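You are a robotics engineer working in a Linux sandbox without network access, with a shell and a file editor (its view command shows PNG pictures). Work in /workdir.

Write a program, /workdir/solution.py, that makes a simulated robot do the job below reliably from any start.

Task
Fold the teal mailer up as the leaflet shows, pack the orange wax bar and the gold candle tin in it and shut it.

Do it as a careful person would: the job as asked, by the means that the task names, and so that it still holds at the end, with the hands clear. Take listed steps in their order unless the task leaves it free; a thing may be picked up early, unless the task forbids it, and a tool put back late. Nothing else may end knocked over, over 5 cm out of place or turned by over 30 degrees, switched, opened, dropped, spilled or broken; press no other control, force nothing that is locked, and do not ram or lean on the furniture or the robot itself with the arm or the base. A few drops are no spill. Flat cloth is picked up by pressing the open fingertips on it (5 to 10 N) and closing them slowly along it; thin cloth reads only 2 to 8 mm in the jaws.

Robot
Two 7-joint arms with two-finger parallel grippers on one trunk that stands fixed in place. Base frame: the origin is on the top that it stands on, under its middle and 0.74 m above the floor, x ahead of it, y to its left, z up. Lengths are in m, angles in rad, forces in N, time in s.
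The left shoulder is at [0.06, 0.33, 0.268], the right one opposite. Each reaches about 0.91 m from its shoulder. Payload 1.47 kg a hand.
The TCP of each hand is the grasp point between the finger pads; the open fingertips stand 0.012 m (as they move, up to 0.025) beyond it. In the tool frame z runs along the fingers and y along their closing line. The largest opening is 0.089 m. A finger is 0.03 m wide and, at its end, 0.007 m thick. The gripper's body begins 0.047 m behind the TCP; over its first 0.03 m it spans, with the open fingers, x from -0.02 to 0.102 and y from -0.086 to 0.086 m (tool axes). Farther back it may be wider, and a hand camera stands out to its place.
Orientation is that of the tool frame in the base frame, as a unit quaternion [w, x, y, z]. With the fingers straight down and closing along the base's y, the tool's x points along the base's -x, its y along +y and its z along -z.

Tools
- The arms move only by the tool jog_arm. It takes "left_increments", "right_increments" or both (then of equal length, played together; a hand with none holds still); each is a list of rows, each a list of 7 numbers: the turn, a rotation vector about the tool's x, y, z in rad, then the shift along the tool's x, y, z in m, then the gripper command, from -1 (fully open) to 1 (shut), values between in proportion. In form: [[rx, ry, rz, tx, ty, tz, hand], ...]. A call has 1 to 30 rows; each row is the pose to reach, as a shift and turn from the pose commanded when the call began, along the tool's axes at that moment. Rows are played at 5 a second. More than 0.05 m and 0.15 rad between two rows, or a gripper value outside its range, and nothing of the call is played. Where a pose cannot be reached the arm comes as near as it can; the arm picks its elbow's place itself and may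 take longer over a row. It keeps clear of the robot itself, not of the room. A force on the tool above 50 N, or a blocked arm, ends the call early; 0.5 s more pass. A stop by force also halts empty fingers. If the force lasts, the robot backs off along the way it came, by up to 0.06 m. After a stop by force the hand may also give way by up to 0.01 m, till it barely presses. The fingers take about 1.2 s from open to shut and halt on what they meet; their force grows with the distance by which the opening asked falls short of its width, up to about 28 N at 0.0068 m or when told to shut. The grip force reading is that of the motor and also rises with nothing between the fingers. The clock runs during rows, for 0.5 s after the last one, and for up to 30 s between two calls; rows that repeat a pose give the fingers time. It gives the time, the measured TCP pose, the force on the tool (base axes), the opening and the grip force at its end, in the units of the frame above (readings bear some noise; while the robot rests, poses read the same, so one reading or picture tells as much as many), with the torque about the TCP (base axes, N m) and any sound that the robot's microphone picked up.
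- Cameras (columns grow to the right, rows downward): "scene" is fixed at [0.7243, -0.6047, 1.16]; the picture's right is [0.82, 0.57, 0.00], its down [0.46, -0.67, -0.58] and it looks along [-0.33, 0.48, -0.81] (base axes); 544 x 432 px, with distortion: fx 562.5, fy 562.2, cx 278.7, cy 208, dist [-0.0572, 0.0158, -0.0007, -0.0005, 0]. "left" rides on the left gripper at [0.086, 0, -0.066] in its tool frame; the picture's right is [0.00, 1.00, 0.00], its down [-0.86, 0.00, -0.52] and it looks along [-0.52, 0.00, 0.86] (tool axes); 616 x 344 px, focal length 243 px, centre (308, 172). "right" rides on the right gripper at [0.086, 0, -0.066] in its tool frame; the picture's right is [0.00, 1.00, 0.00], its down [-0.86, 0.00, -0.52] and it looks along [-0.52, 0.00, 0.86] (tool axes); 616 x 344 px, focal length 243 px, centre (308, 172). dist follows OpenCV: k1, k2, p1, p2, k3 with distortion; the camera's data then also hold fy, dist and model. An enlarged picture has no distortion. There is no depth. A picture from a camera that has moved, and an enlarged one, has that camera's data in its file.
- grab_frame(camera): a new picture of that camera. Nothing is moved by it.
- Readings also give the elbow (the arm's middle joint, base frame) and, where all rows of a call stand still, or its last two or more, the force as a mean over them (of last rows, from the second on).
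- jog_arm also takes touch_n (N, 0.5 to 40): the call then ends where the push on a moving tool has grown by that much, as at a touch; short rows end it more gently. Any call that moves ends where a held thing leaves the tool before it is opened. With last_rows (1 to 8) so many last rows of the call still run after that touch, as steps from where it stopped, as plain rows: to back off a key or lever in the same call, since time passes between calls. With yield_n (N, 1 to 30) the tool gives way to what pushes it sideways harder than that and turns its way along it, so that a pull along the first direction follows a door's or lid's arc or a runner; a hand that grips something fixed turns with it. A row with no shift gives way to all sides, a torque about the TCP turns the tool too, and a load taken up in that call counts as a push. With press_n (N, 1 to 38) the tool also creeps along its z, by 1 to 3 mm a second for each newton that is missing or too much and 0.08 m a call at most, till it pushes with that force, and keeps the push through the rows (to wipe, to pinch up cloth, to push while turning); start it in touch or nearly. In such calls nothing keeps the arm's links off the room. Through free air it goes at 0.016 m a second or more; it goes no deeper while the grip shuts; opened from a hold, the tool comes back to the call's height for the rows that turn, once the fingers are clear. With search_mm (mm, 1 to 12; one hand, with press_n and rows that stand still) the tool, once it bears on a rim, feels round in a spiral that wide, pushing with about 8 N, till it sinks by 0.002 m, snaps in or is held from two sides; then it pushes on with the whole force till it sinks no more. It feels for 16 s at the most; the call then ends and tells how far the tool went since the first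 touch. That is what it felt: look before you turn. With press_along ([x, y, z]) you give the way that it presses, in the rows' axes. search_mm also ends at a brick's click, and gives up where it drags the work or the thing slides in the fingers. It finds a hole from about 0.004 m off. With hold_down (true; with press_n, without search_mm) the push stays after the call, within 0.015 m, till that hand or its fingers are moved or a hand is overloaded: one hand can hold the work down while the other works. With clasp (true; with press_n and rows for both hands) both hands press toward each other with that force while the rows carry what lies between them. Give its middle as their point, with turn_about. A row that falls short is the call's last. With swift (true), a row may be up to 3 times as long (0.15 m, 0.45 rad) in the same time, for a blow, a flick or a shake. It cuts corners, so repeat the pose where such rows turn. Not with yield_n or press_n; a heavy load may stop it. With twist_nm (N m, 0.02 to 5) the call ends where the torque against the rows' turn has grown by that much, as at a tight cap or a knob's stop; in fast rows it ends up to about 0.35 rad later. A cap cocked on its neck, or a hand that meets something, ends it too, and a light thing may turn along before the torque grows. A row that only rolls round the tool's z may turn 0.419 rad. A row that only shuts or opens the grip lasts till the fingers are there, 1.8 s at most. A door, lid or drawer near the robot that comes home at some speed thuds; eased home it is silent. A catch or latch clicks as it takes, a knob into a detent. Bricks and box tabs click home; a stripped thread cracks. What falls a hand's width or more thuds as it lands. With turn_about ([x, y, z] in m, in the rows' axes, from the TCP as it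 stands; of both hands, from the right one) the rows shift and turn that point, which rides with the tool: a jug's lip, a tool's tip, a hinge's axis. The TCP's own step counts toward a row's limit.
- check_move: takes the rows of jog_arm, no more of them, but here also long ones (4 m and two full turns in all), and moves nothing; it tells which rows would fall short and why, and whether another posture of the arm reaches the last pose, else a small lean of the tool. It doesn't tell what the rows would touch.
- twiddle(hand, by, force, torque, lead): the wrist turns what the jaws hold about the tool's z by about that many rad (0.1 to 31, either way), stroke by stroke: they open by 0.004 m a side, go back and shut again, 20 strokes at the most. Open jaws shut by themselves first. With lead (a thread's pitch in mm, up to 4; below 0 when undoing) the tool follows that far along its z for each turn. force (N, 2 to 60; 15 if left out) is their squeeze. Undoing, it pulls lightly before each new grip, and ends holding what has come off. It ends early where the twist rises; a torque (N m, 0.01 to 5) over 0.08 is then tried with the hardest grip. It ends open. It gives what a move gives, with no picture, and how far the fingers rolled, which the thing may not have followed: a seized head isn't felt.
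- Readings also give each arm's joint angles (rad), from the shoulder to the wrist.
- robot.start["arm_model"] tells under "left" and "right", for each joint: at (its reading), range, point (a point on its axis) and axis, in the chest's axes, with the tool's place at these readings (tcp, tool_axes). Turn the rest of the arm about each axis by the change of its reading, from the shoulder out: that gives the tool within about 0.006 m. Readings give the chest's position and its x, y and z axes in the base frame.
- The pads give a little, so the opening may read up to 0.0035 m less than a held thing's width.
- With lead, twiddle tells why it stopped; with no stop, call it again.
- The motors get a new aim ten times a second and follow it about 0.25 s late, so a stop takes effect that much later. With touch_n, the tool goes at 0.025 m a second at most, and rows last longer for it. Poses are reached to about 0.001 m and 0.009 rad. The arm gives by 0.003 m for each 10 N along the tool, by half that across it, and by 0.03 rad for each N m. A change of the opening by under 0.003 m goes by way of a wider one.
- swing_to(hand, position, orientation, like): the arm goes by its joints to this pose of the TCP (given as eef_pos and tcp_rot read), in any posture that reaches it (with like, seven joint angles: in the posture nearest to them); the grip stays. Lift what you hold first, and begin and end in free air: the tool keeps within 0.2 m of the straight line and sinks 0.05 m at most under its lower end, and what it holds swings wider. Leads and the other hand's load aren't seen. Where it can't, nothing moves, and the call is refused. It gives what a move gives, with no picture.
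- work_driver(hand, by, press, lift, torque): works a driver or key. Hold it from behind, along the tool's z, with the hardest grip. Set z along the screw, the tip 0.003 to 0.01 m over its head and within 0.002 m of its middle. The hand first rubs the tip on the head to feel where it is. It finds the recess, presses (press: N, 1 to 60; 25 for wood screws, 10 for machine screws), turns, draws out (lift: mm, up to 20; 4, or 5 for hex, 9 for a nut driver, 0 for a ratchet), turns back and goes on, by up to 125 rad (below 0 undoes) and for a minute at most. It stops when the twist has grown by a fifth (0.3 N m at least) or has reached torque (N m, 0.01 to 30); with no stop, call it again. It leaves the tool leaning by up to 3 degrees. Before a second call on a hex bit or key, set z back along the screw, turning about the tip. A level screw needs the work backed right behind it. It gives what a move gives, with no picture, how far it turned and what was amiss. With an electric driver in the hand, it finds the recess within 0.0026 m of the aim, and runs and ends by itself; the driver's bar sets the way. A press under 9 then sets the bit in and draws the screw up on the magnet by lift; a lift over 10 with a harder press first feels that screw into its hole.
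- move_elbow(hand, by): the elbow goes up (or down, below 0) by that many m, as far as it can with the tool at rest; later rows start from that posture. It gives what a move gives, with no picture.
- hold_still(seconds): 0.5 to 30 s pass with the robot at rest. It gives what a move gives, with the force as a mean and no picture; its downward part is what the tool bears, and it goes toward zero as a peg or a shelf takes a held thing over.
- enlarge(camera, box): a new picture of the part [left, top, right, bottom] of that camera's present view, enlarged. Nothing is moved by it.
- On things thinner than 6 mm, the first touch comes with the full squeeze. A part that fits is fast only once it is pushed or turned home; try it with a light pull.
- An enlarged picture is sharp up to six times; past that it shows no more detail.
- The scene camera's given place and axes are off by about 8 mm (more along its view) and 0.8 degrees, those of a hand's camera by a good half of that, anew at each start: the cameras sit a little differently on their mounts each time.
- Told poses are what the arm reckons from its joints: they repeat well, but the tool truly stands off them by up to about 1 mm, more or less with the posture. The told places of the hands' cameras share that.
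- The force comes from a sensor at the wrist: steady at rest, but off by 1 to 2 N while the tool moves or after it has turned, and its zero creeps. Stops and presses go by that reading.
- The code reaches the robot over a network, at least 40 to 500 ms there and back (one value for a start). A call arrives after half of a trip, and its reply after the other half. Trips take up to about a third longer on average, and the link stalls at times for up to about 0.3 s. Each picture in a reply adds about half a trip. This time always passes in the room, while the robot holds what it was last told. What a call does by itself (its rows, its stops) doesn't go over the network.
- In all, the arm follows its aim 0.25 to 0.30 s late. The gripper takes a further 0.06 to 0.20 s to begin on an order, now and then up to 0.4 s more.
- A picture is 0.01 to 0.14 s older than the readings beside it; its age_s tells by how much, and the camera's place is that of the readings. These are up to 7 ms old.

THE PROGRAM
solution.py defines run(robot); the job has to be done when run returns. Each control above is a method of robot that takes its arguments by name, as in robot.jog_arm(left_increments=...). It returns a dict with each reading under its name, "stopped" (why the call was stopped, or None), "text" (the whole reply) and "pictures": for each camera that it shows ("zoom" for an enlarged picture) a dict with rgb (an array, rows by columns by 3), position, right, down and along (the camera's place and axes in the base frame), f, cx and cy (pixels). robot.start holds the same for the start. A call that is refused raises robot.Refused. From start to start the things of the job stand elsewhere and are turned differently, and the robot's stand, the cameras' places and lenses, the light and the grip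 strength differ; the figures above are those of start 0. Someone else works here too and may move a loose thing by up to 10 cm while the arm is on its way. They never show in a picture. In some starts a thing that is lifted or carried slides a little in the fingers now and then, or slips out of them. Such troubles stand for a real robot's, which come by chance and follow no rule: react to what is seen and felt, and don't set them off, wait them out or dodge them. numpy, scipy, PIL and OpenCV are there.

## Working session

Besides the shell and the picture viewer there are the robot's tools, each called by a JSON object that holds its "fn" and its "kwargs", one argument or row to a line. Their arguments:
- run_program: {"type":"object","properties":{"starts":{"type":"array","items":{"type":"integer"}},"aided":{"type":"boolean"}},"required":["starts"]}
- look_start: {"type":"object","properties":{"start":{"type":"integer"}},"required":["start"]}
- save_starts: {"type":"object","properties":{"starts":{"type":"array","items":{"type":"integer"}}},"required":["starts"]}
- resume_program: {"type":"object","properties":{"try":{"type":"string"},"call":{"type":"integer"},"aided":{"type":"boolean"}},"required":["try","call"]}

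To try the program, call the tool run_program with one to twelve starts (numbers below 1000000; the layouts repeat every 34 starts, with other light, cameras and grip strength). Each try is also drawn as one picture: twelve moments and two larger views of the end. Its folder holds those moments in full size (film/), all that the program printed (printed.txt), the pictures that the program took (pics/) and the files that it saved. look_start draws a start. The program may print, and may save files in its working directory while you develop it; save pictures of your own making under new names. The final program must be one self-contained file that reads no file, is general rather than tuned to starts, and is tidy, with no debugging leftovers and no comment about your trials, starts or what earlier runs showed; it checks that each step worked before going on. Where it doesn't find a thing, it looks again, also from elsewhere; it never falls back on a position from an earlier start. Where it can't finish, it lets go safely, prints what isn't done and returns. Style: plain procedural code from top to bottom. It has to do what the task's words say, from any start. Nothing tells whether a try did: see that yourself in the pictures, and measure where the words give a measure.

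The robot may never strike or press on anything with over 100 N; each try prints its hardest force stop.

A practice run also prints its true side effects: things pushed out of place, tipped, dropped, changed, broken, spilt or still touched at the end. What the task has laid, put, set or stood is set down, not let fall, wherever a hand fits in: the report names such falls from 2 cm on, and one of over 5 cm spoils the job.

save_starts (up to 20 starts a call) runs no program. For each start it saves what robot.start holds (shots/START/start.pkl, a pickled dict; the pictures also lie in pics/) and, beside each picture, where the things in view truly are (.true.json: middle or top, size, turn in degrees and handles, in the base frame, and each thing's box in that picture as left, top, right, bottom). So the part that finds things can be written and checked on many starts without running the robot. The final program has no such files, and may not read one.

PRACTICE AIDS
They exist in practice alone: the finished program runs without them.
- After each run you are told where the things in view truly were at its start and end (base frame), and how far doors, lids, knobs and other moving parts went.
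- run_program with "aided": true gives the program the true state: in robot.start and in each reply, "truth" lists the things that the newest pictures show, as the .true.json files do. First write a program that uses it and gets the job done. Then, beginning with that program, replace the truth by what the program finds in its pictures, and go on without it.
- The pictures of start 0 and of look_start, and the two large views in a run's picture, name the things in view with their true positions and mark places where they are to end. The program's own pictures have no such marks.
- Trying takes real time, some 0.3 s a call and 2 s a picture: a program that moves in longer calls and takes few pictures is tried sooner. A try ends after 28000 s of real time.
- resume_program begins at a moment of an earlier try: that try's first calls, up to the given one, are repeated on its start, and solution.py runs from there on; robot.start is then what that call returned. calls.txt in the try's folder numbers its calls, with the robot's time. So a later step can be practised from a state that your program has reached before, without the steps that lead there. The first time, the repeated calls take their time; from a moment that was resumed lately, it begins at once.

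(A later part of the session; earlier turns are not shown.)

{"fn": "run_program", "kwargs": {
  "starts": [3,5,7,10,11,13,17,19,22,24,28,33],
  "aided": true
}}

```text
start 3: the program ran to its end; ended at 590 s after 299 calls; force stops 0; side effects: none; picture: runs/058_start3/film.png
truly, at the start (base frame, m): teal mailer middle [0.203, -0.082, 0.002], turned 89.0 degrees; orange wax bar middle [0.259, 0.335, 0.009], turned -96.0 degrees; teal mailer inside top [0.199, -0.082, 0.003], turned 89.0 degrees; gold candle tin middle [0.138, 0.22, 0.01], turned 99.0 degrees; teal mailer front wall middle [0.291, -0.084, 0.002], turned to 0.0 degrees (shut 90.0, open 0.0); teal mailer left front ear middle [0.288, -0.204, 0.002], turned to -0.0 degrees (shut 90.0, open 0.0); teal mailer right front ear middle [0.292, 0.036, 0.002], turned to -0.0 degrees (shut 90.0, open 0.0); teal mailer right inner wall middle [0.207, 0.117, 0.002], turned to 0.0 degrees (shut 90.0, open 0.0); teal mailer left outer wall middle [0.201, -0.212, 0.002], turned to 0.0 degrees (shut 90.0, open 0.0); teal mailer right outer wall middle [0.206, 0.048, 0.002], turned to -0.0 degrees (shut 90.0, open 0.0); teal mailer left wall top middle [0.2, -0.247, 0.002], turned to 0.0 degrees (shut 90.0, open 0.0); teal mailer right wall top middle [0.206, 0.082, 0.002], turned to 0.0 degrees (shut 90.0, open 0.0); teal mailer left inner wall middle [0.2, -0.282, 0.002], turned to 0.0 degrees (shut 90.0, open 0.0)
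truly, at the end (base frame, m): teal mailer middle [0.359, -0.033, 0.002], turned 87.0 degrees; teal mailer right wall top middle [0.365, 0.062, 0.065], turned to 81.8 degrees (shut 90.0, open 0.0); teal mailer left wall top middle [0.354, -0.129, 0.065], turned to 83.0 degrees (shut 90.0, open 0.0); teal mailer right outer wall middle [0.365, 0.065, 0.033], turned to 89.6 degrees (shut 90.0, open 0.0); teal mailer right inner wall middle [0.364, 0.058, 0.035], turned to 97.5 degrees (shut 90.0, open 0.0); teal mailer right lid wing middle [0.361, 0.053, 0.039], turned to 91.4 degrees (shut 90.0, open 0.0); teal mailer left outer wall middle [0.354, -0.132, 0.033], turned to 89.6 degrees (shut 90.0, open 0.0); teal mailer left lid wing middle [0.351, -0.121, 0.039], turned to 89.2 degrees (shut 90.0, open 0.0); teal mailer left inner wall middle [0.355, -0.125, 0.034], turned to 96.3 degrees (shut 90.0, open 0.0); teal mailer lid middle [0.357, -0.033, 0.062], turned to 93.4 degrees (shut 90.0, open 0.0); teal mailer front wall middle [0.416, -0.037, 0.033], turned to 89.6 degrees (shut 90.0, open 0.0); teal mailer tuck flap middle [0.412, -0.036, 0.032], turned to 86.0 degrees (shut 90.0, open 0.0); teal mailer back wall middle [0.302, -0.03, 0.033], turned to 89.0 degrees (shut 90.0, open 0.0); thumb nut middle [0.293, -0.465, 0.008], turned -90.0 degrees; vent pipe middle [0.208, -0.472, 0.039], turned -90.0 degrees; pipe rack middle [0.208, -0.5, 0.01], turned 90.0 degrees
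truly, parts that move: teal mailer front wall turns from 90 (shut) to 0 (open) degrees: 0 at the start, 0 to 142 on the way, 89.6 at the end; teal mailer left front ear turns from 90 (shut) to 0 (open) degrees: -0 at the start, -14.6 to 148.2 on the way, 89.5 at the end; teal mailer right front ear turns from 90 (shut) to 0 (open) degrees: -0 at the start, -14.6 to 151.4 on the way, 89.5 at the end; teal mailer right inner wall turns from 90 (shut) to 0 (open) degrees: 0 at the start, 0 to 109.2 on the way, 97.5 at the end; teal mailer left outer wall turns from 90 (shut) to 0 (open) degrees: 0 at the start, -0.3 to 90.3 on the way, 89.6 at the end; teal mailer right outer wall turns from 90 (shut) to 0 (open) degrees: -0 at the start, -0 to 90.4 on the way, 89.6 at the end; teal mailer left wall top turns from 90 (shut) to 0 (open) degrees: 0 at the start, 0 to 98.5 on the way, 83 at the end; teal mailer right wall top turns from 90 (shut) to 0 (open) degrees: 0 at the start, 0 to 97.4 on the way, 81.8 at the end

start 5: the program ran to its end; ended at 37 s after 24 calls; force stops 1, the hardest at 50 N; side effects: post box is still touched; picture: runs/058_start5/film.png
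truly, at the start (base frame, m): teal mailer middle [0.247, -0.039, 0.002], turned 86.0 degrees; orange wax bar middle [0.118, 0.197, 0.009], turned -126.0 degrees; teal mailer inside top [0.243, -0.039, 0.003], turned 86.0 degrees; gold candle tin middle [0.239, 0.288, 0.01], turned 115.0 degrees; teal mailer front wall middle [0.335, -0.045, 0.002], turned to 0.0 degrees (shut 90.0, open 0.0); teal mailer left front ear middle [0.326, -0.165, 0.002], turned to -0.0 degrees (shut 90.0, open 0.0); teal mailer right front ear middle [0.342, 0.075, 0.002], turned to -0.0 degrees (shut 90.0, open 0.0); teal mailer left outer wall middle [0.239, -0.169, 0.002], turned to 0.0 degrees (shut 90.0, open 0.0); teal mailer left wall top middle [0.236, -0.204, 0.002], turned to 0.0 degrees (shut 90.0, open 0.0); teal mailer right outer wall middle [0.256, 0.09, 0.002], turned to -0.0 degrees (shut 90.0, open 0.0); teal mailer left inner wall middle [0.234, -0.238, 0.002], turned to 0.0 degrees (shut 90.0, open 0.0); teal mailer right wall top middle [0.258, 0.125, 0.002], turned to 0.0 degrees (shut 90.0, open 0.0); teal mailer back wall middle [0.159, -0.034, 0.002], turned to -0.0 degrees (shut 90.0, open 0.0); teal mailer right inner wall middle [0.26, 0.159, 0.002], turned to 0.0 degrees (shut 90.0, open 0.0); teal mailer left back ear middle [0.153, -0.153, 0.002], turned to 0.0 degrees (shut 90.0, open 0.0); teal mailer right back ear middle [0.169, 0.086, 0.002], turned to 0.0 degrees (shut 90.0, open 0.0)
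truly, at the end (base frame, m): teal mailer middle [0.274, -0.112, 0.002], turned 84.0 degrees; orange wax bar middle [0.118, 0.197, 0.009], turned -126.0 degrees; teal mailer inside top [0.27, -0.112, 0.003], turned 84.0 degrees; gold candle tin middle [0.239, 0.288, 0.01], turned 115.0 degrees; teal mailer back wall middle [0.186, -0.103, 0.002], turned to 0.0 degrees (shut 90.0, open 0.0); teal mailer front wall middle [0.361, -0.121, 0.002], turned to 0.2 degrees (shut 90.0, open 0.0); teal mailer left outer wall middle [0.261, -0.242, 0.002], turned to 0.1 degrees (shut 90.0, open 0.0); teal mailer right outer wall middle [0.287, 0.017, 0.002], turned to 0.0 degrees (shut 90.0, open 0.0); teal mailer left back ear middle [0.176, -0.223, 0.002], turned to 0.2 degrees (shut 90.0, open 0.0); teal mailer right back ear middle [0.2, 0.016, 0.002], turned to 0.1 degrees (shut 90.0, open 0.0); teal mailer left front ear middle [0.348, -0.24, 0.002], turned to 0.0 degrees (shut 90.0, open 0.0); teal mailer right front ear middle [0.372, -0.002, 0.002], turned to 0.0 degrees (shut 90.0, open 0.0); teal mailer lid middle [0.1, -0.095, 0.002], turned to 0.0 degrees (shut 90.0, open 0.0); teal mailer left wall top middle [0.257, -0.276, 0.002], turned to 0.0 degrees (shut 90.0, open 0.0); teal mailer right wall top middle [0.29, 0.052, 0.002], turned to 0.0 degrees (shut 90.0, open 0.0); teal mailer left lid wing middle [0.089, -0.205, 0.002], turned to 0.2 degrees (shut 90.0, open 0.0)
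truly, parts that move: teal mailer front wall turns from 90 (shut) to 0 (open) degrees: 0 at the start, 0 to 0.2 on the way, 0.2 at the end; teal mailer left front ear turns from 90 (shut) to 0 (open) degrees: -0 at the start, -0 to -0 on the way, 0 at the end; teal mailer right front ear turns from 90 (shut) to 0 (open) degrees: -0 at the start, -0 to -0 on the way, 0 at the end; teal mailer left outer wall turns from 90 (shut) to 0 (open) degrees: 0 at the start, 0 to 0.1 on the way, 0.1 at the end; teal mailer left wall top turns from 90 (shut) to 0 (open) degrees: 0 at the start, 0 to 0 on the way, 0 at the end; teal mailer right outer wall turns from 90 (shut) to 0 (open) degrees: -0 at the start, -0 to -0 on the way, 0 at the end; teal mailer left inner wall turns from 90 (shut) to 0 (open) degrees: 0 at the start, 0 to 0 on the way, 0 at the end; teal mailer right wall top turns from 90 (shut) to 0 (open) degrees: 0 at the start, 0 to 0 on the way, 0 at the end

start 7: the program ran to its end; ended at 523 s after 296 calls; force stops 0; side effects: none; picture: runs/058_start7/film.png
truly, at the start (base frame, m): teal mailer middle [0.202, -0.067, 0.002], turned 68.0 degrees; orange wax bar middle [0.062, 0.224, 0.009], turned -45.0 degrees; teal mailer inside top [0.199, -0.066, 0.003], turned 68.0 degrees; gold candle tin middle [0.222, 0.341, 0.01], turned 115.0 degrees; teal mailer right front ear middle [0.327, 0.012, 0.002], turned to -0.0 degrees (shut 90.0, open 0.0); teal mailer front wall middle [0.284, -0.1, 0.002], turned to 0.0 degrees (shut 90.0, open 0.0); teal mailer right outer wall middle [0.251, 0.053, 0.002], turned to -0.0 degrees (shut 90.0, open 0.0); teal mailer right wall top middle [0.264, 0.086, 0.002], turned to 0.0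 degrees (shut 90.0, open 0.0); teal mailer right inner wall middle [0.276, 0.118, 0.002], turned to 0.0 degrees (shut 90.0, open 0.0); teal mailer left front ear middle [0.238, -0.211, 0.002], turned to -0.0 degrees (shut 90.0, open 0.0); teal mailer right back ear middle [0.166, 0.076, 0.002], turned to 0.0 degrees (shut 90.0, open 0.0); teal mailer back wall middle [0.12, -0.034, 0.002], turned to -0.0 degrees (shut 90.0, open 0.0); teal mailer left outer wall middle [0.154, -0.188, 0.002], turned to 0.0 degrees (shut 90.0, open 0.0)
truly, at the end (base frame, m): teal mailer middle [0.311, -0.041, 0.002], turned 84.0 degrees; orange wax bar middle [0.317, -0.076, 0.012], turned -4.0 degrees; teal mailer right wall top middle [0.321, 0.054, 0.065], turned to 81.1 degrees (shut 90.0, open 0.0); teal mailer right lid wing middle [0.323, 0.046, 0.048], turned to 88.9 degrees (shut 90.0, open 0.0); teal mailer left wall top middle [0.302, -0.135, 0.065], turned to 83.3 degrees (shut 90.0, open 0.0); teal mailer right outer wall middle [0.322, 0.057, 0.033], turned to 89.6 degrees (shut 90.0, open 0.0); teal mailer left lid wing middle [0.305, -0.128, 0.048], turned to 89.7 degrees (shut 90.0, open 0.0); teal mailer left outer wall middle [0.301, -0.139, 0.033], turned to 89.6 degrees (shut 90.0, open 0.0); teal mailer lid middle [0.311, -0.041, 0.071], turned to 82.3 degrees (shut 90.0, open 0.0); teal mailer tuck flap middle [0.365, -0.046, 0.049], turned to 96.6 degrees (shut 90.0, open 0.0); teal mailer front wall middle [0.368, -0.047, 0.033], turned to 89.7 degrees (shut 90.0, open 0.0); teal mailer back wall middle [0.256, -0.035, 0.033], turned to 91.2 degrees (shut 90.0, open 0.0); thumb nut middle [0.243, -0.465, 0.008], turned -90.0 degrees; vent pipe middle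 [0.158, -0.472, 0.039], turned -90.0 degrees; pipe rack middle [0.158, -0.5, 0.01], turned 90.0 degrees; vent pipe middle [0.158, -0.528, 0.039], turned -90.0 degrees
truly, parts that move: teal mailer right front ear turns from 90 (shut) to 0 (open) degrees: -0 at the start, -10.7 to 148.3 on the way, 89.5 at the end; teal mailer front wall turns from 90 (shut) to 0 (open) degrees: 0 at the start, 0 to 140.1 on the way, 89.7 at the end; teal mailer right outer wall turns from 90 (shut) to 0 (open) degrees: -0 at the start, -0.1 to 90.4 on the way, 89.6 at the end; teal mailer right wall top turns from 90 (shut) to 0 (open) degrees: 0 at the start, 0 to 92.6 on the way, 81.1 at the end; teal mailer right inner wall turns from 90 (shut) to 0 (open) degrees: 0 at the start, 0 to 110 on the way, 98.1 at the end; teal mailer left front ear turns from 90 (shut) to 0 (open) degrees: -0 at the start, -10.7 to 149.7 on the way, 89.5 at the end; teal mailer right back ear turns from 90 (shut) to 0 (open) degrees: 0 at the start, -32.1 to 140.1 on the way, 89.5 at the end; teal mailer back wall turns from 90 (shut) to 0 (open) degrees: -0 at the start, -1.2 to 149.2 on the way, 91.2 at the end

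start 10: the program ran to its end; ended at 39 s after 24 calls; force stops 1, the hardest at 50 N; side effects: post box is still touched; picture: runs/058_start10/film.png
truly, at the start (base frame, m): teal mailer middle [0.263, -0.04, 0.002], turned 102.0 degrees; orange wax bar middle [0.346, 0.266, 0.009], turned 85.0 degrees; teal mailer inside top [0.259, -0.04, 0.003], turned 102.0 degrees; gold candle tin middle [0.101, 0.129, 0.01], turned -174.0 degrees; teal mailer left front ear middle [0.373, -0.139, 0.002], turned to -0.0 degrees (shut 90.0, open 0.0); teal mailer front wall middle [0.349, -0.021, 0.002], turned to 0.0 degrees (shut 90.0, open 0.0); teal mailer right front ear middle [0.323, 0.096, 0.002], turned to -0.0 degrees (shut 90.0, open 0.0); teal mailer left outer wall middle [0.29, -0.167, 0.002], turned to 0.0 degrees (shut 90.0, open 0.0); teal mailer right inner wall middle [0.222, 0.155, 0.002], turned to 0.0 degrees (shut 90.0, open 0.0); teal mailer left wall top middle [0.297, -0.201, 0.002], turned to 0.0 degrees (shut 90.0, open 0.0); teal mailer right wall top middle [0.229, 0.122, 0.002], turned to 0.0 degrees (shut 90.0, open 0.0); teal mailer left inner wall middle [0.304, -0.234, 0.002], turned to 0.0 degrees (shut 90.0, open 0.0); teal mailer right outer wall middle [0.236, 0.088, 0.002], turned to -0.0 degrees (shut 90.0, open 0.0); teal mailer left back ear middle [0.203, -0.175, 0.002], turned to 0.0 degrees (shut 90.0, open 0.0); teal mailer back wall middle [0.177, -0.058, 0.002], turned to -0.0 degrees (shut 90.0, open 0.0); teal mailer right back ear middle [0.154, 0.06, 0.002], turned to 0.0 degrees (shut 90.0, open 0.0)
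truly, at the end (base frame, m): teal mailer middle [0.281, -0.117, 0.002], turned 100.0 degrees; orange wax bar middle [0.346, 0.266, 0.009], turned 85.0 degrees; teal mailer inside top [0.277, -0.118, 0.003], turned 100.0 degrees; gold candle tin middle [0.101, 0.129, 0.01], turned -174.0 degrees; teal mailer back wall middle [0.194, -0.132, 0.002], turned to -0.0 degrees (shut 90.0, open 0.0); teal mailer front wall middle [0.368, -0.102, 0.002], turned to 0.1 degrees (shut 90.0, open 0.0); teal mailer right outer wall middle [0.259, 0.011, 0.002], turned to 0.1 degrees (shut 90.0, open 0.0); teal mailer right back ear middle [0.175, -0.014, 0.002], turned to 0.0 degrees (shut 90.0, open 0.0); teal mailer left outer wall middle [0.303, -0.245, 0.002], turned to 0.0 degrees (shut 90.0, open 0.0); teal mailer left back ear middle [0.216, -0.25, 0.002], turned to 0.0 degrees (shut 90.0, open 0.0); teal mailer right front ear middle [0.346, 0.016, 0.002], turned to 0.0 degrees (shut 90.0, open 0.0); teal mailer right wall top middle [0.253, 0.045, 0.002], turned to 0.0 degrees (shut 90.0, open 0.0); teal mailer lid middle [0.109, -0.147, 0.002], turned to 0.0 degrees (shut 90.0, open 0.0); teal mailer left front ear middle [0.387, -0.22, 0.002], turned to 0.0 degrees (shut 90.0, open 0.0); teal mailer left wall top middle [0.309, -0.279, 0.002], turned to 0.0 degrees (shut 90.0, open 0.0); teal mailer right lid wing middle [0.09, -0.038, 0.002], turned to 0.0 degrees (shut 90.0, open 0.0)
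truly, parts that move: teal mailer left front ear turns from 90 (shut) to 0 (open) degrees: -0 at the start, -0 to -0 on the way, 0 at the end; teal mailer front wall turns from 90 (shut) to 0 (open) degrees: 0 at the start, 0 to 0.1 on the way, 0.1 at the end; teal mailer right front ear turns from 90 (shut) to 0 (open) degrees: -0 at the start, -0 to -0 on the way, 0 at the end; teal mailer left outer wall turns from 90 (shut) to 0 (open) degrees: 0 at the start, 0 to 0.1 on the way, 0 at the end; teal mailer right inner wall turns from 90 (shut) to 0 (open) degrees: 0 at the start, 0 to 0 on the way, 0 at the end; teal mailer left wall top turns from 90 (shut) to 0 (open) degrees: 0 at the start, 0 to 0 on the way, 0 at the end; teal mailer right wall top turns from 90 (shut) to 0 (open) degrees: 0 at the start, 0 to 0 on the way, 0 at the end; teal mailer left inner wall turns from 90 (shut) to 0 (open) degrees: 0 at the start, 0 to 0 on the way, 0 at the end

start 11: the program ran to its end; ended at 36 s after 24 calls; force stops 1, the hardest at 50 N; side effects: post box is still touched; picture: runs/058_start11/film.png
truly, at the start (base frame, m): teal mailer middle [0.166, -0.048, 0.002], turned 104.0 degrees; orange wax bar middle [0.221, 0.314, 0.009], turned -111.0 degrees; teal mailer inside top [0.162, -0.049, 0.003], turned 104.0 degrees; gold candle tin middle [0.005, 0.158, 0.01], turned -2.0 degrees; teal mailer front wall middle [0.251, -0.026, 0.002], turned to 0.0 degrees (shut 90.0, open 0.0); teal mailer right front ear middle [0.22, 0.09, 0.002], turned to -0.0 degrees (shut 90.0, open 0.0); teal mailer left front ear middle [0.279, -0.143, 0.002], turned to -0.0 degrees (shut 90.0, open 0.0); teal mailer right outer wall middle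 [0.133, 0.078, 0.002], turned to -0.0 degrees (shut 90.0, open 0.0); teal mailer left outer wall middle [0.198, -0.174, 0.002], turned to 0.0 degrees (shut 90.0, open 0.0); teal mailer right wall top middle [0.125, 0.112, 0.002], turned to 0.0 degrees (shut 90.0, open 0.0); teal mailer left wall top middle [0.206, -0.208, 0.002], turned to 0.0 degrees (shut 90.0, open 0.0)
truly, at the end (base frame, m): teal mailer middle [0.175, -0.12, 0.002], turned 102.0 degrees; orange wax bar middle [0.221, 0.314, 0.009], turned -111.0 degrees; teal mailer inside top [0.172, -0.121, 0.003], turned 102.0 degrees; gold candle tin middle [0.005, 0.158, 0.01], turned -2.0 degrees; teal mailer back wall middle [0.089, -0.138, 0.002], turned to -0.0 degrees (shut 90.0, open 0.0); teal mailer front wall middle [0.261, -0.103, 0.002], turned to 0.1 degrees (shut 90.0, open 0.0); teal mailer right outer wall middle [0.149, 0.007, 0.002], turned to 0.0 degrees (shut 90.0, open 0.0); teal mailer right back ear middle [0.066, -0.02, 0.002], turned to 0.0 degrees (shut 90.0, open 0.0); teal mailer left outer wall middle [0.202, -0.248, 0.002], turned to 0.1 degrees (shut 90.0, open 0.0); teal mailer left back ear middle [0.115, -0.255, 0.002], turned to 0.0 degrees (shut 90.0, open 0.0); teal mailer right front ear middle [0.236, 0.015, 0.002], turned to 0.0 degrees (shut 90.0, open 0.0); teal mailer right wall top middle [0.142, 0.041, 0.002], turned to 0.0 degrees (shut 90.0, open 0.0); teal mailer left front ear middle [0.285, -0.22, 0.002], turned to 0.0 degrees (shut 90.0, open 0.0); teal mailer lid middle [0.005, -0.156, 0.002], turned to 0.0 degrees (shut 90.0, open 0.0); teal mailer left wall top middle [0.209, -0.282, 0.002], turned to -0.0 degrees (shut 90.0, open 0.0); teal mailer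 right inner wall middle [0.135, 0.075, 0.002], turned to 0.0 degrees (shut 90.0, open 0.0)
truly, parts that move: teal mailer front wall turns from 90 (shut) to 0 (open) degrees: 0 at the start, 0 to 0.1 on the way, 0.1 at the end; teal mailer right front ear turns from 90 (shut) to 0 (open) degrees: -0 at the start, -0 to -0 on the way, 0 at the end; teal mailer left front ear turns from 90 (shut) to 0 (open) degrees: -0 at the start, -0 to -0 on the way, 0 at the end; teal mailer right outer wall turns from 90 (shut) to 0 (open) degrees: -0 at the start, -0 to 0.1 on the way, 0 at the end; teal mailer left outer wall turns from 90 (shut) to 0 (open) degrees: 0 at the start, 0 to 0.1 on the way, 0.1 at the end; teal mailer right wall top turns from 90 (shut) to 0 (open) degrees: 0 at the start, 0 to 0 on the way, 0 at the end; teal mailer left wall top turns from 90 (shut) to 0 (open) degrees: 0 at the start, 0 to 0 on the way, -0 at the end; teal mailer left inner wall turns from 90 (shut) to 0 (open) degrees: 0 at the start, 0 to 0 on the way, -0 at the end

start 13: the program ran to its end; ended at 475 s after 274 calls; force stops 0; side effects: none; picture: runs/058_start13/film.png
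truly, at the start (base frame, m): teal mailer middle [0.182, -0.13, 0.002], turned 60.0 degrees; orange wax bar middle [0.078, 0.227, 0.009], turned -34.0 degrees; teal mailer inside top [0.179, -0.128, 0.003], turned 60.0 degrees; gold candle tin middle [0.229, 0.197, 0.01], turned 6.0 degrees; teal mailer right front ear middle [0.317, -0.07, 0.002], turned to -0.0 degrees (shut 90.0, open 0.0); teal mailer front wall middle [0.258, -0.174, 0.002], turned to 0.0 degrees (shut 90.0, open 0.0); teal mailer right inner wall middle [0.282, 0.042, 0.002], turned to 0.0 degrees (shut 90.0, open 0.0); teal mailer right outer wall middle [0.247, -0.018, 0.002], turned to -0.0 degrees (shut 90.0, open 0.0); teal mailer right wall top middle [0.265, 0.013, 0.002], turned to 0.0 degrees (shut 90.0, open 0.0); teal mailer left front ear middle [0.197, -0.277, 0.002], turned to -0.0 degrees (shut 90.0, open 0.0); teal mailer left outer wall middle [0.117, -0.243, 0.002], turned to 0.0 degrees (shut 90.0, open 0.0); teal mailer right back ear middle [0.167, 0.017, 0.002], turned to 0.0 degrees (shut 90.0, open 0.0); teal mailer back wall middle [0.106, -0.086, 0.002], turned to -0.0 degrees (shut 90.0, open 0.0); teal mailer left wall top middle [0.1, -0.273, 0.002], turned to 0.0 degrees (shut 90.0, open 0.0)
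truly, at the end (base frame, m): teal mailer right wall top middle [0.261, 0.061, 0.065], turned to 80.6 degrees (shut 90.0, open 0.0); teal mailer left wall top middle [0.251, -0.129, 0.065], turned to 87.7 degrees (shut 90.0, open 0.0); teal mailer right outer wall middle [0.261, 0.064, 0.033], turned to 89.6 degrees (shut 90.0, open 0.0); teal mailer right lid wing middle [0.26, 0.053, 0.039], turned to 90.6 degrees (shut 90.0, open 0.0); teal mailer right inner wall middle [0.261, 0.057, 0.035], turned to 98.6 degrees (shut 90.0, open 0.0); teal mailer left outer wall middle [0.251, -0.133, 0.033], turned to 89.6 degrees (shut 90.0, open 0.0); teal mailer left lid wing middle [0.251, -0.121, 0.039], turned to 89.6 degrees (shut 90.0, open 0.0); teal mailer left inner wall middle [0.251, -0.125, 0.034], turned to 91.7 degrees (shut 90.0, open 0.0); teal mailer lid middle [0.256, -0.034, 0.062], turned to 91.2 degrees (shut 90.0, open 0.0); teal mailer front wall middle [0.313, -0.037, 0.033], turned to 89.1 degrees (shut 90.0, open 0.0); teal mailer tuck flap middle [0.31, -0.037, 0.032], turned to 88.4 degrees (shut 90.0, open 0.0); teal mailer back wall middle [0.2, -0.031, 0.033], turned to 91.2 degrees (shut 90.0, open 0.0); thumb nut middle [0.193, -0.515, 0.008], turned -90.0 degrees; vent pipe middle [0.108, -0.522, 0.039], turned -90.0 degrees; pipe rack middle [0.108, -0.55, 0.01], turned 90.0 degrees
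truly, parts that move: teal mailer right front ear turns from 90 (shut) to 0 (open) degrees: -0 at the start, -26.2 to 148.8 on the way, 89.5 at the end; teal mailer front wall turns from 90 (shut) to 0 (open) degrees: 0 at the start, 0 to 146 on the way, 89.1 at the end; teal mailer right inner wall turns from 90 (shut) to 0 (open) degrees: 0 at the start, 0 to 109.2 on the way, 98.6 at the end; teal mailer right outer wall turns from 90 (shut) to 0 (open) degrees: -0 at the start, -0 to 90.4 on the way, 89.6 at the end; teal mailer right wall top turns from 90 (shut) to 0 (open) degrees: 0 at the start, 0 to 94.4 on the way, 80.6 at the end; teal mailer left front ear turns from 90 (shut) to 0 (open) degrees: -0 at the start, -26.2 to 149 on the way, 89.5 at the end; teal mailer left outer wall turns from 90 (shut) to 0 (open) degrees: 0 at the start, -0.5 to 90.4 on the way, 89.6 at the end; teal mailer right back ear turns from 90 (shut) to 0 (open) degrees: 0 at the start, -27.8 to 143.7 on the way, 89.5 at the end

start 17: the program ran to its end; ended at 504 s after 283 calls; force stops 0; side effects: none; picture: runs/058_start17/film.png
truly, at the start (base frame, m): teal mailer middle [0.291, -0.129, 0.002], turned 93.0 degrees; orange wax bar middle [0.157, 0.147, 0.009], turned -35.0 degrees; teal mailer inside top [0.287, -0.129, 0.003], turned 93.0 degrees; gold candle tin middle [0.177, 0.261, 0.01], turned 143.0 degrees; teal mailer front wall middle [0.379, -0.125, 0.002], turned to 0.0 degrees (shut 90.0, open 0.0); teal mailer right front ear middle [0.372, -0.005, 0.002], turned to -0.0 degrees (shut 90.0, open 0.0); teal mailer right inner wall middle [0.282, 0.07, 0.002], turned to 0.0 degrees (shut 90.0, open 0.0); teal mailer left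 front ear middle [0.383, -0.245, 0.002], turned to -0.0 degrees (shut 90.0, open 0.0); teal mailer right wall top middle [0.284, 0.036, 0.002], turned to 0.0 degrees (shut 90.0, open 0.0); teal mailer right outer wall middle [0.285, 0.001, 0.002], turned to -0.0 degrees (shut 90.0, open 0.0); teal mailer left outer wall middle [0.297, -0.259, 0.002], turned to 0.0 degrees (shut 90.0, open 0.0); teal mailer left wall top middle [0.299, -0.294, 0.002], turned to 0.0 degrees (shut 90.0, open 0.0); teal mailer left inner wall middle [0.3, -0.328, 0.002], turned to 0.0 degrees (shut 90.0, open 0.0); teal mailer back wall middle [0.203, -0.133, 0.002], turned to -0.0 degrees (shut 90.0, open 0.0); teal mailer right back ear middle [0.199, -0.013, 0.002], turned to 0.0 degrees (shut 90.0, open 0.0); teal mailer left back ear middle [0.21, -0.253, 0.002], turned to 0.0 degrees (shut 90.0, open 0.0)
truly, at the end (base frame, m): teal mailer right wall top middle [0.351, 0.059, 0.065], turned to 81.6 degrees (shut 90.0, open 0.0); teal mailer left wall top middle [0.339, -0.131, 0.065], turned to 84.4 degrees (shut 90.0, open 0.0); teal mailer right outer wall middle [0.351, 0.063, 0.033], turned to 89.6 degrees (shut 90.0, open 0.0); teal mailer right lid wing middle [0.349, 0.051, 0.039], turned to 89.3 degrees (shut 90.0, open 0.0); teal mailer right inner wall middle [0.35, 0.055, 0.035], turned to 97.7 degrees (shut 90.0, open 0.0); teal mailer left outer wall middle [0.339, -0.134, 0.033], turned to 89.6 degrees (shut 90.0, open 0.0); teal mailer left lid wing middle [0.339, -0.123, 0.039], turned to 89.1 degrees (shut 90.0, open 0.0); teal mailer left inner wall middle [0.339, -0.127, 0.034], turned to 94.9 degrees (shut 90.0, open 0.0); teal mailer lid middle [0.345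, -0.036, 0.062], turned to 91.2 degrees (shut 90.0, open 0.0); teal mailer front wall middle [0.402, -0.039, 0.033], turned to 89.1 degrees (shut 90.0, open 0.0); teal mailer tuck flap middle [0.399, -0.039, 0.032], turned to 88.4 degrees (shut 90.0, open 0.0); teal mailer back wall middle [0.289, -0.032, 0.033], turned to 91.2 degrees (shut 90.0, open 0.0); thumb nut middle [0.293, -0.515, 0.008], turned -90.0 degrees; vent pipe middle [0.208, -0.522, 0.039], turned -90.0 degrees; pipe rack middle [0.208, -0.55, 0.01], turned 90.0 degrees
truly, parts that move: teal mailer front wall turns from 90 (shut) to 0 (open) degrees: 0 at the start, 0 to 147 on the way, 89.1 at the end; teal mailer right front ear turns from 90 (shut) to 0 (open) degrees: -0 at the start, -27.9 to 150.6 on the way, 89.5 at the end; teal mailer right inner wall turns from 90 (shut) to 0 (open) degrees: 0 at the start, 0 to 109.6 on the way, 97.7 at the end; teal mailer left front ear turns from 90 (shut) to 0 (open) degrees: -0 at the start, -27.9 to 147.6 on the way, 89.5 at the end; teal mailer right wall top turns from 90 (shut) to 0 (open) degrees: 0 at the start, 0 to 94.5 on the way, 81.6 at the end; teal mailer right outer wall turns from 90 (shut) to 0 (open) degrees: -0 at the start, -0 to 90.4 on the way, 89.6 at the end; teal mailer left outer wall turns from 90 (shut) to 0 (open) degrees: 0 at the start, -0.4 to 90.2 on the way, 89.6 at the end; teal mailer left wall top turns from 90 (shut) to 0 (open) degrees: 0 at the start, 0 to 96.8 on the way, 84.4 at the end

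start 19: the program ran to its end; ended at 548 s after 279 calls; force stops 0; side effects: none; picture: runs/058_start19/film.png
truly, at the start (base frame, m): teal mailer middle [0.12, -0.143, 0.002], turned 86.0 degrees; orange wax bar middle [0.078, 0.135, 0.009], turned -4.0 degrees; teal mailer inside top [0.116, -0.142, 0.003], turned 86.0 degrees; gold candle tin middle [0.173, 0.179, 0.01], turned -96.0 degrees; teal mailer left front ear middle [0.197, -0.269, 0.002], turned to -0.0 degrees (shut 90.0, open 0.0); teal mailer front wall middle [0.207, -0.15, 0.002], turned to 0.0 degrees (shut 90.0, open 0.0); teal mailer right front ear middle [0.215, -0.03, 0.002], turned to -0.0 degrees (shut 90.0, open 0.0); thumb nut middle [0.193, -0.515, 0.008], turned -90.0 degrees; teal mailer left wall top middle [0.107, -0.307, 0.002], turned to 0.0 degrees (shut 90.0, open 0.0); teal mailer left outer wall middle [0.109, -0.272, 0.002], turned to 0.0 degrees (shut 90.0, open 0.0); teal mailer left inner wall middle [0.104, -0.341, 0.002], turned to 0.0 degrees (shut 90.0, open 0.0); teal mailer right inner wall middle [0.135, 0.056, 0.002], turned to 0.0 degrees (shut 90.0, open 0.0); teal mailer right wall top middle [0.133, 0.022, 0.002], turned to 0.0 degrees (shut 90.0, open 0.0); teal mailer right outer wall middle [0.13, -0.013, 0.002], turned to -0.0 degrees (shut 90.0, open 0.0); vent pipe middle [0.108, -0.522, 0.039], turned -90.0 degrees
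truly, at the end (base frame, m): teal mailer right wall top middle [0.246, 0.059, 0.065], turned to 80.5 degrees (shut 90.0, open 0.0); teal mailer left wall top middle [0.234, -0.131, 0.065], turned to 86.0 degrees (shut 90.0, open 0.0); teal mailer right outer wall middle [0.246, 0.062, 0.033], turned to 89.6 degrees (shut 90.0, open 0.0); teal mailer right inner wall middle [0.246, 0.055, 0.035], turned to 98.8 degrees (shut 90.0, open 0.0); teal mailer left outer wall middle [0.234, -0.135, 0.033], turned to 89.6 degrees (shut 90.0, open 0.0); teal mailer left lid wing middle [0.234, -0.123, 0.039], turned to 89.1 degrees (shut 90.0, open 0.0); teal mailer left inner wall middle [0.235, -0.127, 0.034], turned to 93.3 degrees (shut 90.0, open 0.0); teal mailer lid middle [0.24, -0.036, 0.062], turned to 91.2 degrees (shut 90.0, open 0.0); teal mailer front wall middle [0.297, -0.04, 0.033], turned to 89.1 degrees (shut 90.0, open 0.0); teal mailer back wall middle [0.184, -0.033, 0.033], turned to 91.2 degrees (shut 90.0, open 0.0); thumb nut middle [0.193, -0.515, 0.008], turned -90.0 degrees; vent pipe middle [0.108, -0.522, 0.039], turned -90.0 degrees; pipe rack middle [0.108, -0.55, 0.01], turned 90.0 degrees; vent pipe middle [0.108, -0.578, 0.039], turned -90.0 degrees
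truly, parts that move: teal mailer left front ear turns from 90 (shut) to 0 (open) degrees: -0 at the start, -14.7 to 149.6 on the way, 89.5 at the end; teal mailer front wall turns from 90 (shut) to 0 (open) degrees: 0 at the start, 0 to 142 on the way, 89.1 at the end; teal mailer right front ear turns from 90 (shut) to 0 (open) degrees: -0 at the start, -14.7 to 149.7 on the way, 89.5 at the end; teal mailer left wall top turns from 90 (shut) to 0 (open) degrees: 0 at the start, 0 to 91.1 on the way, 86 at the end; teal mailer left outer wall turns from 90 (shut) to 0 (open) degrees: 0 at the start, -0.4 to 90.4 on the way, 89.6 at the end; teal mailer left inner wall turns from 90 (shut) to 0 (open) degrees: 0 at the start, 0 to 109.4 on the way, 93.3 at the end; teal mailer right inner wall turns from 90 (shut) to 0 (open) degrees: 0 at the start, 0 to 110.1 on the way, 98.8 at the end; teal mailer right wall top turns from 90 (shut) to 0 (open) degrees: 0 at the start, 0 to 89.9 on the way, 80.5 at the end

start 22: the program ran to its end; ended at 539 s after 304 calls; force stops 0; side effects: none; picture: runs/058_start22/film.png
truly, at the start (base frame, m): teal mailer middle [0.209, -0.142, 0.002], turned 77.0 degrees; orange wax bar middle [0.145, 0.141, 0.009], turned -72.0 degrees; teal mailer inside top [0.205, -0.141, 0.003], turned 77.0 degrees; gold candle tin middle [0.324, 0.323, 0.01], turned -133.0 degrees; teal mailer front wall middle [0.295, -0.161, 0.002], turned to 0.0 degrees (shut 90.0, open 0.0); teal mailer right front ear middle [0.32, -0.044, 0.002], turned to -0.0 degrees (shut 90.0, open 0.0); teal mailer left front ear middle [0.267, -0.278, 0.002], turned to -0.0 degrees (shut 90.0, open 0.0); teal mailer right inner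 wall middle [0.253, 0.052, 0.002], turned to 0.0 degrees (shut 90.0, open 0.0); teal mailer right outer wall middle [0.238, -0.015, 0.002], turned to -0.0 degrees (shut 90.0, open 0.0); teal mailer right wall top middle [0.245, 0.019, 0.002], turned to 0.0 degrees (shut 90.0, open 0.0); teal mailer left outer wall middle [0.181, -0.269, 0.002], turned to 0.0 degrees (shut 90.0, open 0.0); teal mailer left wall top middle [0.173, -0.303, 0.002], turned to 0.0 degrees (shut 90.0, open 0.0); teal mailer back wall middle [0.123, -0.123, 0.002], turned to -0.0 degrees (shut 90.0, open 0.0); teal mailer right back ear middle [0.151, -0.006, 0.002], turned to 0.0 degrees (shut 90.0, open 0.0); teal mailer left inner wall middle [0.165, -0.336, 0.002], turned to 0.0 degrees (shut 90.0, open 0.0)
truly, at the end (base frame, m): teal mailer right wall top middle [0.349, 0.063, 0.065], turned to 80.5 degrees (shut 90.0, open 0.0); teal mailer left wall top middle [0.343, -0.127, 0.065], turned to 81.9 degrees (shut 90.0, open 0.0); teal mailer right outer wall middle [0.349, 0.067, 0.033], turned to 89.6 degrees (shut 90.0, open 0.0); teal mailer right lid wing middle [0.348, 0.056, 0.039], turned to 89.1 degrees (shut 90.0, open 0.0); teal mailer right inner wall middle [0.349, 0.06, 0.035], turned to 98.7 degrees (shut 90.0, open 0.0); teal mailer left outer wall middle [0.343, -0.13, 0.033], turned to 89.6 degrees (shut 90.0, open 0.0); teal mailer left lid wing middle [0.343, -0.119, 0.039], turned to 89.1 degrees (shut 90.0, open 0.0); teal mailer left inner wall middle [0.344, -0.123, 0.035], turned to 97.4 degrees (shut 90.0, open 0.0); teal mailer lid middle [0.346, -0.032, 0.062], turned to 91.2 degrees (shut 90.0, open 0.0); teal mailer front wall middle [0.403, -0.034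, 0.033], turned to 89.1 degrees (shut 90.0, open 0.0); teal mailer tuck flap middle [0.4, -0.033, 0.032], turned to 88.4 degrees (shut 90.0, open 0.0); teal mailer back wall middle [0.291, -0.03, 0.033], turned to 91.2 degrees (shut 90.0, open 0.0); thumb nut middle [0.293, -0.515, 0.008], turned -90.0 degrees; vent pipe middle [0.208, -0.522, 0.039], turned -90.0 degrees; pipe rack middle [0.208, -0.55, 0.01], turned 90.0 degrees; vent pipe middle [0.208, -0.578, 0.039], turned -90.0 degrees
truly, parts that move: teal mailer front wall turns from 90 (shut) to 0 (open) degrees: 0 at the start, 0 to 139.6 on the way, 89.1 at the end; teal mailer right front ear turns from 90 (shut) to 0 (open) degrees: -0 at the start, -9.6 to 148.7 on the way, 89.5 at the end; teal mailer left front ear turns from 90 (shut) to 0 (open) degrees: -0 at the start, -9.6 to 148.6 on the way, 89.5 at the end; teal mailer right inner wall turns from 90 (shut) to 0 (open) degrees: 0 at the start, 0 to 110.2 on the way, 98.7 at the end; teal mailer right outer wall turns from 90 (shut) to 0 (open) degrees: -0 at the start, -0 to 90.4 on the way, 89.6 at the end; teal mailer right wall top turns from 90 (shut) to 0 (open) degrees: 0 at the start, 0 to 88.6 on the way, 80.5 at the end; teal mailer left outer wall turns from 90 (shut) to 0 (open) degrees: 0 at the start, -1.1 to 90 on the way, 89.6 at the end; teal mailer left wall top turns from 90 (shut) to 0 (open) degrees: 0 at the start, 0 to 91.4 on the way, 81.9 at the end

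start 24: the program ran to its end; ended at 509 s after 291 calls; force stops 0; side effects: none; picture: runs/058_start24/film.png
truly, at the start (base frame, m): teal mailer middle [0.213, -0.022, 0.002], turned 66.0 degrees; orange wax bar middle [0.218, 0.345, 0.009], turned 177.0 degrees; teal mailer inside top [0.21, -0.02, 0.003], turned 66.0 degrees; gold candle tin middle [0.204, 0.224, 0.01], turned 43.0 degrees; teal mailer right front ear middle [0.341, 0.054, 0.002], turned to -0.0 degrees (shut 90.0, open 0.0); teal mailer front wall middle [0.294, -0.057, 0.002], turned to 0.0 degrees (shut 90.0, open 0.0); teal mailer right outer wall middle [0.265, 0.097, 0.002], turned to -0.0 degrees (shut 90.0, open 0.0); teal mailer right wall top middle [0.279, 0.129, 0.002], turned to 0.0 degrees (shut 90.0, open 0.0); teal mailer right inner wall middle [0.293, 0.161, 0.002], turned to 0.0 degrees (shut 90.0, open 0.0); teal mailer left front ear middle [0.245, -0.166, 0.002], turned to -0.0 degrees (shut 90.0, open 0.0); teal mailer right back ear middle [0.182, 0.123, 0.002], turned to 0.0 degrees (shut 90.0, open 0.0); teal mailer back wall middle [0.133, 0.013, 0.002], turned to -0.0 degrees (shut 90.0, open 0.0); teal mailer left outer wall middle [0.161, -0.141, 0.002], turned to 0.0 degrees (shut 90.0, open 0.0)
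truly, at the end (base frame, m): teal mailer right wall top middle [0.303, 0.059, 0.065], turned to 80.9 degrees (shut 90.0, open 0.0); teal mailer left wall top middle [0.287, -0.13, 0.065], turned to 84.6 degrees (shut 90.0, open 0.0); teal mailer right outer wall middle [0.303, 0.063, 0.033], turned to 89.6 degrees (shut 90.0, open 0.0); teal mailer right lid wing middle [0.301, 0.052, 0.039], turned to 89.1 degrees (shut 90.0, open 0.0); teal mailer right inner wall middle [0.303, 0.056, 0.035], turned to 98.4 degrees (shut 90.0, open 0.0); teal mailer left outer wall middle [0.287, -0.134, 0.033], turned to 89.6 degrees (shut 90.0, open 0.0); teal mailer left lid wing middle [0.287, -0.122, 0.039], turned to 89.1 degrees (shut 90.0, open 0.0); teal mailer left inner wall middle [0.288, -0.126, 0.034], turned to 94.7 degrees (shut 90.0, open 0.0); teal mailer lid middle [0.295, -0.035, 0.062], turned to 91.2 degrees (shut 90.0, open 0.0); teal mailer front wall middle [0.352, -0.04, 0.033], turned to 89.1 degrees (shut 90.0, open 0.0); teal mailer tuck flap middle [0.349, -0.04, 0.032], turned to 88.4 degrees (shut 90.0, open 0.0); teal mailer back wall middle [0.239, -0.031, 0.033], turned to 91.2 degrees (shut 90.0, open 0.0); thumb nut middle [0.243, -0.465, 0.008], turned -90.0 degrees; vent pipe middle [0.158, -0.472, 0.039], turned -90.0 degrees; pipe rack middle [0.158, -0.5, 0.01], turned 90.0 degrees; vent pipe middle [0.158, -0.528, 0.039], turned -90.0 degrees
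truly, parts that move: teal mailer right front ear turns from 90 (shut) to 0 (open) degrees: -0 at the start, -7.4 to 148.3 on the way, 89.5 at the end; teal mailer front wall turns from 90 (shut) to 0 (open) degrees: 0 at the start, 0 to 138.5 on the way, 89.1 at the end; teal mailer right outer wall turns from 90 (shut) to 0 (open) degrees: -0 at the start, -0 to 90.4 on the way, 89.6 at the end; teal mailer right wall top turns from 90 (shut) to 0 (open) degrees: 0 at the start, 0 to 90.6 on the way, 80.9 at the end; teal mailer right inner wall turns from 90 (shut) to 0 (open) degrees: 0 at the start, 0 to 109.5 on the way, 98.4 at the end; teal mailer left front ear turns from 90 (shut) to 0 (open) degrees: -0 at the start, -7.4 to 148.5 on the way, 89.5 at the end; teal mailer right back ear turns from 90 (shut) to 0 (open) degrees: 0 at the start, -30.9 to 140 on the way, 89.5 at the end; teal mailer back wall turns from 90 (shut) to 0 (open) degrees: -0 at the start, -1.2 to 148.9 on the way, 91.2 at the end

start 28: the program ran to its end; ended at 603 s after 330 calls; force stops 0; side effects: none; picture: runs/058_start28/film.png
truly, at the start (base frame, m): teal mailer middle [0.162, 0.003, 0.002], turned 55.0 degrees; orange wax bar middle [0.171, 0.291, 0.009], turned -64.0 degrees; teal mailer inside top [0.159, 0.006, 0.003], turned 55.0 degrees; gold candle tin middle [0.312, 0.304, 0.01], turned 88.0 degrees; teal mailer right front ear middle [0.301, 0.053, 0.002], turned to -0.0 degrees (shut 90.0, open 0.0); teal mailer right inner wall middle [0.275, 0.167, 0.002], turned to 0.0 degrees (shut 90.0, open 0.0); teal mailer right wall top middle [0.256, 0.139, 0.002], turned to 0.0 degrees (shut 90.0, open 0.0); teal mailer right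 outer wall middle [0.236, 0.11, 0.002], turned to -0.0 degrees (shut 90.0, open 0.0); teal mailer front wall middle [0.234, -0.046, 0.002], turned to 0.0 degrees (shut 90.0, open 0.0); teal mailer right back ear middle [0.159, 0.151, 0.002], turned to 0.0 degrees (shut 90.0, open 0.0); teal mailer right lid wing middle [0.081, 0.194, 0.002], turned to 0.0 degrees (shut 90.0, open 0.0); teal mailer left front ear middle [0.165, -0.144, 0.002], turned to -0.0 degrees (shut 90.0, open 0.0); teal mailer back wall middle [0.089, 0.054, 0.002], turned to -0.0 degrees (shut 90.0, open 0.0)
truly, at the end (base frame, m): teal mailer right wall top middle [0.301, 0.063, 0.065], turned to 81.1 degrees (shut 90.0, open 0.0); teal mailer left wall top middle [0.295, -0.127, 0.065], turned to 83.0 degrees (shut 90.0, open 0.0); teal mailer right outer wall middle [0.302, 0.066, 0.033], turned to 89.6 degrees (shut 90.0, open 0.0); teal mailer right lid wing middle [0.3, 0.055, 0.039], turned to 90.0 degrees (shut 90.0, open 0.0); teal mailer right inner wall middle [0.301, 0.059, 0.035], turned to 98.2 degrees (shut 90.0, open 0.0); teal mailer left outer wall middle [0.294, -0.131, 0.033], turned to 89.6 degrees (shut 90.0, open 0.0); teal mailer left lid wing middle [0.294, -0.12, 0.039], turned to 89.1 degrees (shut 90.0, open 0.0); teal mailer left inner wall middle [0.295, -0.124, 0.034], turned to 96.3 degrees (shut 90.0, open 0.0); teal mailer lid middle [0.298, -0.032, 0.062], turned to 91.2 degrees (shut 90.0, open 0.0); teal mailer front wall middle [0.355, -0.034, 0.033], turned to 89.1 degrees (shut 90.0, open 0.0); teal mailer tuck flap middle [0.352, -0.034, 0.032], turned to 88.4 degrees (shut 90.0, open 0.0); teal mailer back wall middle [0.242, -0.03, 0.033], turned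 to 91.2 degrees (shut 90.0, open 0.0); thumb nut middle [0.243, -0.515, 0.008], turned -90.0 degrees; vent pipe middle [0.158, -0.522, 0.039], turned -90.0 degrees; pipe rack middle [0.158, -0.55, 0.01], turned 90.0 degrees
truly, parts that move: teal mailer right front ear turns from 90 (shut) to 0 (open) degrees: -0 at the start, -15.7 to 152.3 on the way, 89.5 at the end; teal mailer right inner wall turns from 90 (shut) to 0 (open) degrees: 0 at the start, 0 to 109.4 on the way, 98.2 at the end; teal mailer right wall top turns from 90 (shut) to 0 (open) degrees: 0 at the start, 0 to 90.7 on the way, 81.1 at the end; teal mailer right outer wall turns from 90 (shut) to 0 (open) degrees: -0 at the start, -0.1 to 90.4 on the way, 89.6 at the end; teal mailer front wall turns from 90 (shut) to 0 (open) degrees: 0 at the start, 0 to 142.1 on the way, 89.1 at the end; teal mailer right back ear turns from 90 (shut) to 0 (open) degrees: 0 at the start, -28.2 to 145.6 on the way, 89.5 at the end; teal mailer right lid wing turns from 90 (shut) to 0 (open) degrees: 0 at the start, -7.4 to 154.4 on the way, 90 at the end; teal mailer left front ear turns from 90 (shut) to 0 (open) degrees: -0 at the start, -15.7 to 147.5 on the way, 89.5 at the end

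start 33: the program ran to its end; ended at 537 s after 295 calls; force stops 0; side effects: none; picture: runs/058_start33/film.png
truly, at the start (base frame, m): teal mailer middle [0.192, -0.083, 0.002], turned 90.0 degrees; orange wax bar middle [0.051, 0.126, 0.009], turned 146.0 degrees; teal mailer inside top [0.188, -0.083, 0.003], turned 90.0 degrees; teal mailer right front ear middle [0.28, 0.036, 0.002], turned to -0.0 degrees (shut 90.0, open 0.0); teal mailer front wall middle [0.28, -0.084, 0.002], turned to 0.0 degrees (shut 90.0, open 0.0); teal mailer left front ear middle [0.278, -0.204, 0.002], turned to -0.0 degrees (shut 90.0, open 0.0); teal mailer right inner wall middle [0.193, 0.116, 0.002], turned to 0.0 degrees (shut 90.0, open 0.0); teal mailer right wall top middle [0.193, 0.081, 0.002], turned to 0.0 degrees (shut 90.0, open 0.0); teal mailer right outer wall middle [0.193, 0.047, 0.002], turned to -0.0 degrees (shut 90.0, open 0.0)
truly, at the end (base frame, m): teal mailer right wall top middle [0.305, 0.062, 0.065], turned to 81.3 degrees (shut 90.0, open 0.0); teal mailer left wall top middle [0.296, -0.129, 0.065], turned to 85.2 degrees (shut 90.0, open 0.0); teal mailer right outer wall middle [0.305, 0.065, 0.033], turned to 89.6 degrees (shut 90.0, open 0.0); teal mailer right lid wing middle [0.304, 0.053, 0.039], turned to 90.9 degrees (shut 90.0, open 0.0); teal mailer right inner wall middle [0.305, 0.058, 0.035], turned to 98.0 degrees (shut 90.0, open 0.0); teal mailer left outer wall middle [0.296, -0.132, 0.033], turned to 89.6 degrees (shut 90.0, open 0.0); teal mailer left lid wing middle [0.296, -0.121, 0.039], turned to 89.1 degrees (shut 90.0, open 0.0); teal mailer left inner wall middle [0.297, -0.125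, 0.034], turned to 94.1 degrees (shut 90.0, open 0.0); teal mailer lid middle [0.3, -0.033, 0.062], turned to 91.2 degrees (shut 90.0, open 0.0); teal mailer front wall middle [0.358, -0.036, 0.033], turned to 89.1 degrees (shut 90.0, open 0.0); teal mailer tuck flap middle [0.355, -0.036, 0.032], turned to 88.4 degrees (shut 90.0, open 0.0); teal mailer back wall middle [0.245, -0.031, 0.033], turned to 91.2 degrees (shut 90.0, open 0.0); thumb nut middle [0.243, -0.465, 0.008], turned -90.0 degrees; vent pipe middle [0.158, -0.472, 0.039], turned -90.0 degrees; pipe rack middle [0.158, -0.5, 0.01], turned 90.0 degrees; vent pipe middle [0.158, -0.528, 0.039], turned -90.0 degrees
truly, parts that move: teal mailer right front ear turns from 90 (shut) to 0 (open) degrees: -0 at the start, -8.8 to 150.1 on the way, 89.5 at the end; teal mailer front wall turns from 90 (shut) to 0 (open) degrees: 0 at the start, 0 to 139.2 on the way, 89.1 at the end; teal mailer left front ear turns from 90 (shut) to 0 (open) degrees: -0 at the start, -8.8 to 147.3 on the way, 89.5 at the end; teal mailer right inner wall turns from 90 (shut) to 0 (open) degrees: 0 at the start, 0 to 109.3 on the way, 98 at the end; teal mailer right wall top turns from 90 (shut) to 0 (open) degrees: 0 at the start, 0 to 97.6 on the way, 81.3 at the end; teal mailer right outer wall turns from 90 (shut) to 0 (open) degrees: -0 at the start, -0 to 90.4 on the way, 89.6 at the end; teal mailer left outer wall turns from 90 (shut) to 0 (open) degrees: 0 at the start, -0.4 to 90.2 on the way, 89.6 at the end; teal mailer left wall top turns from 90 (shut) to 0 (open) degrees: 0 at the start, 0 to 98.3 on the way, 85.2 at the end
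```

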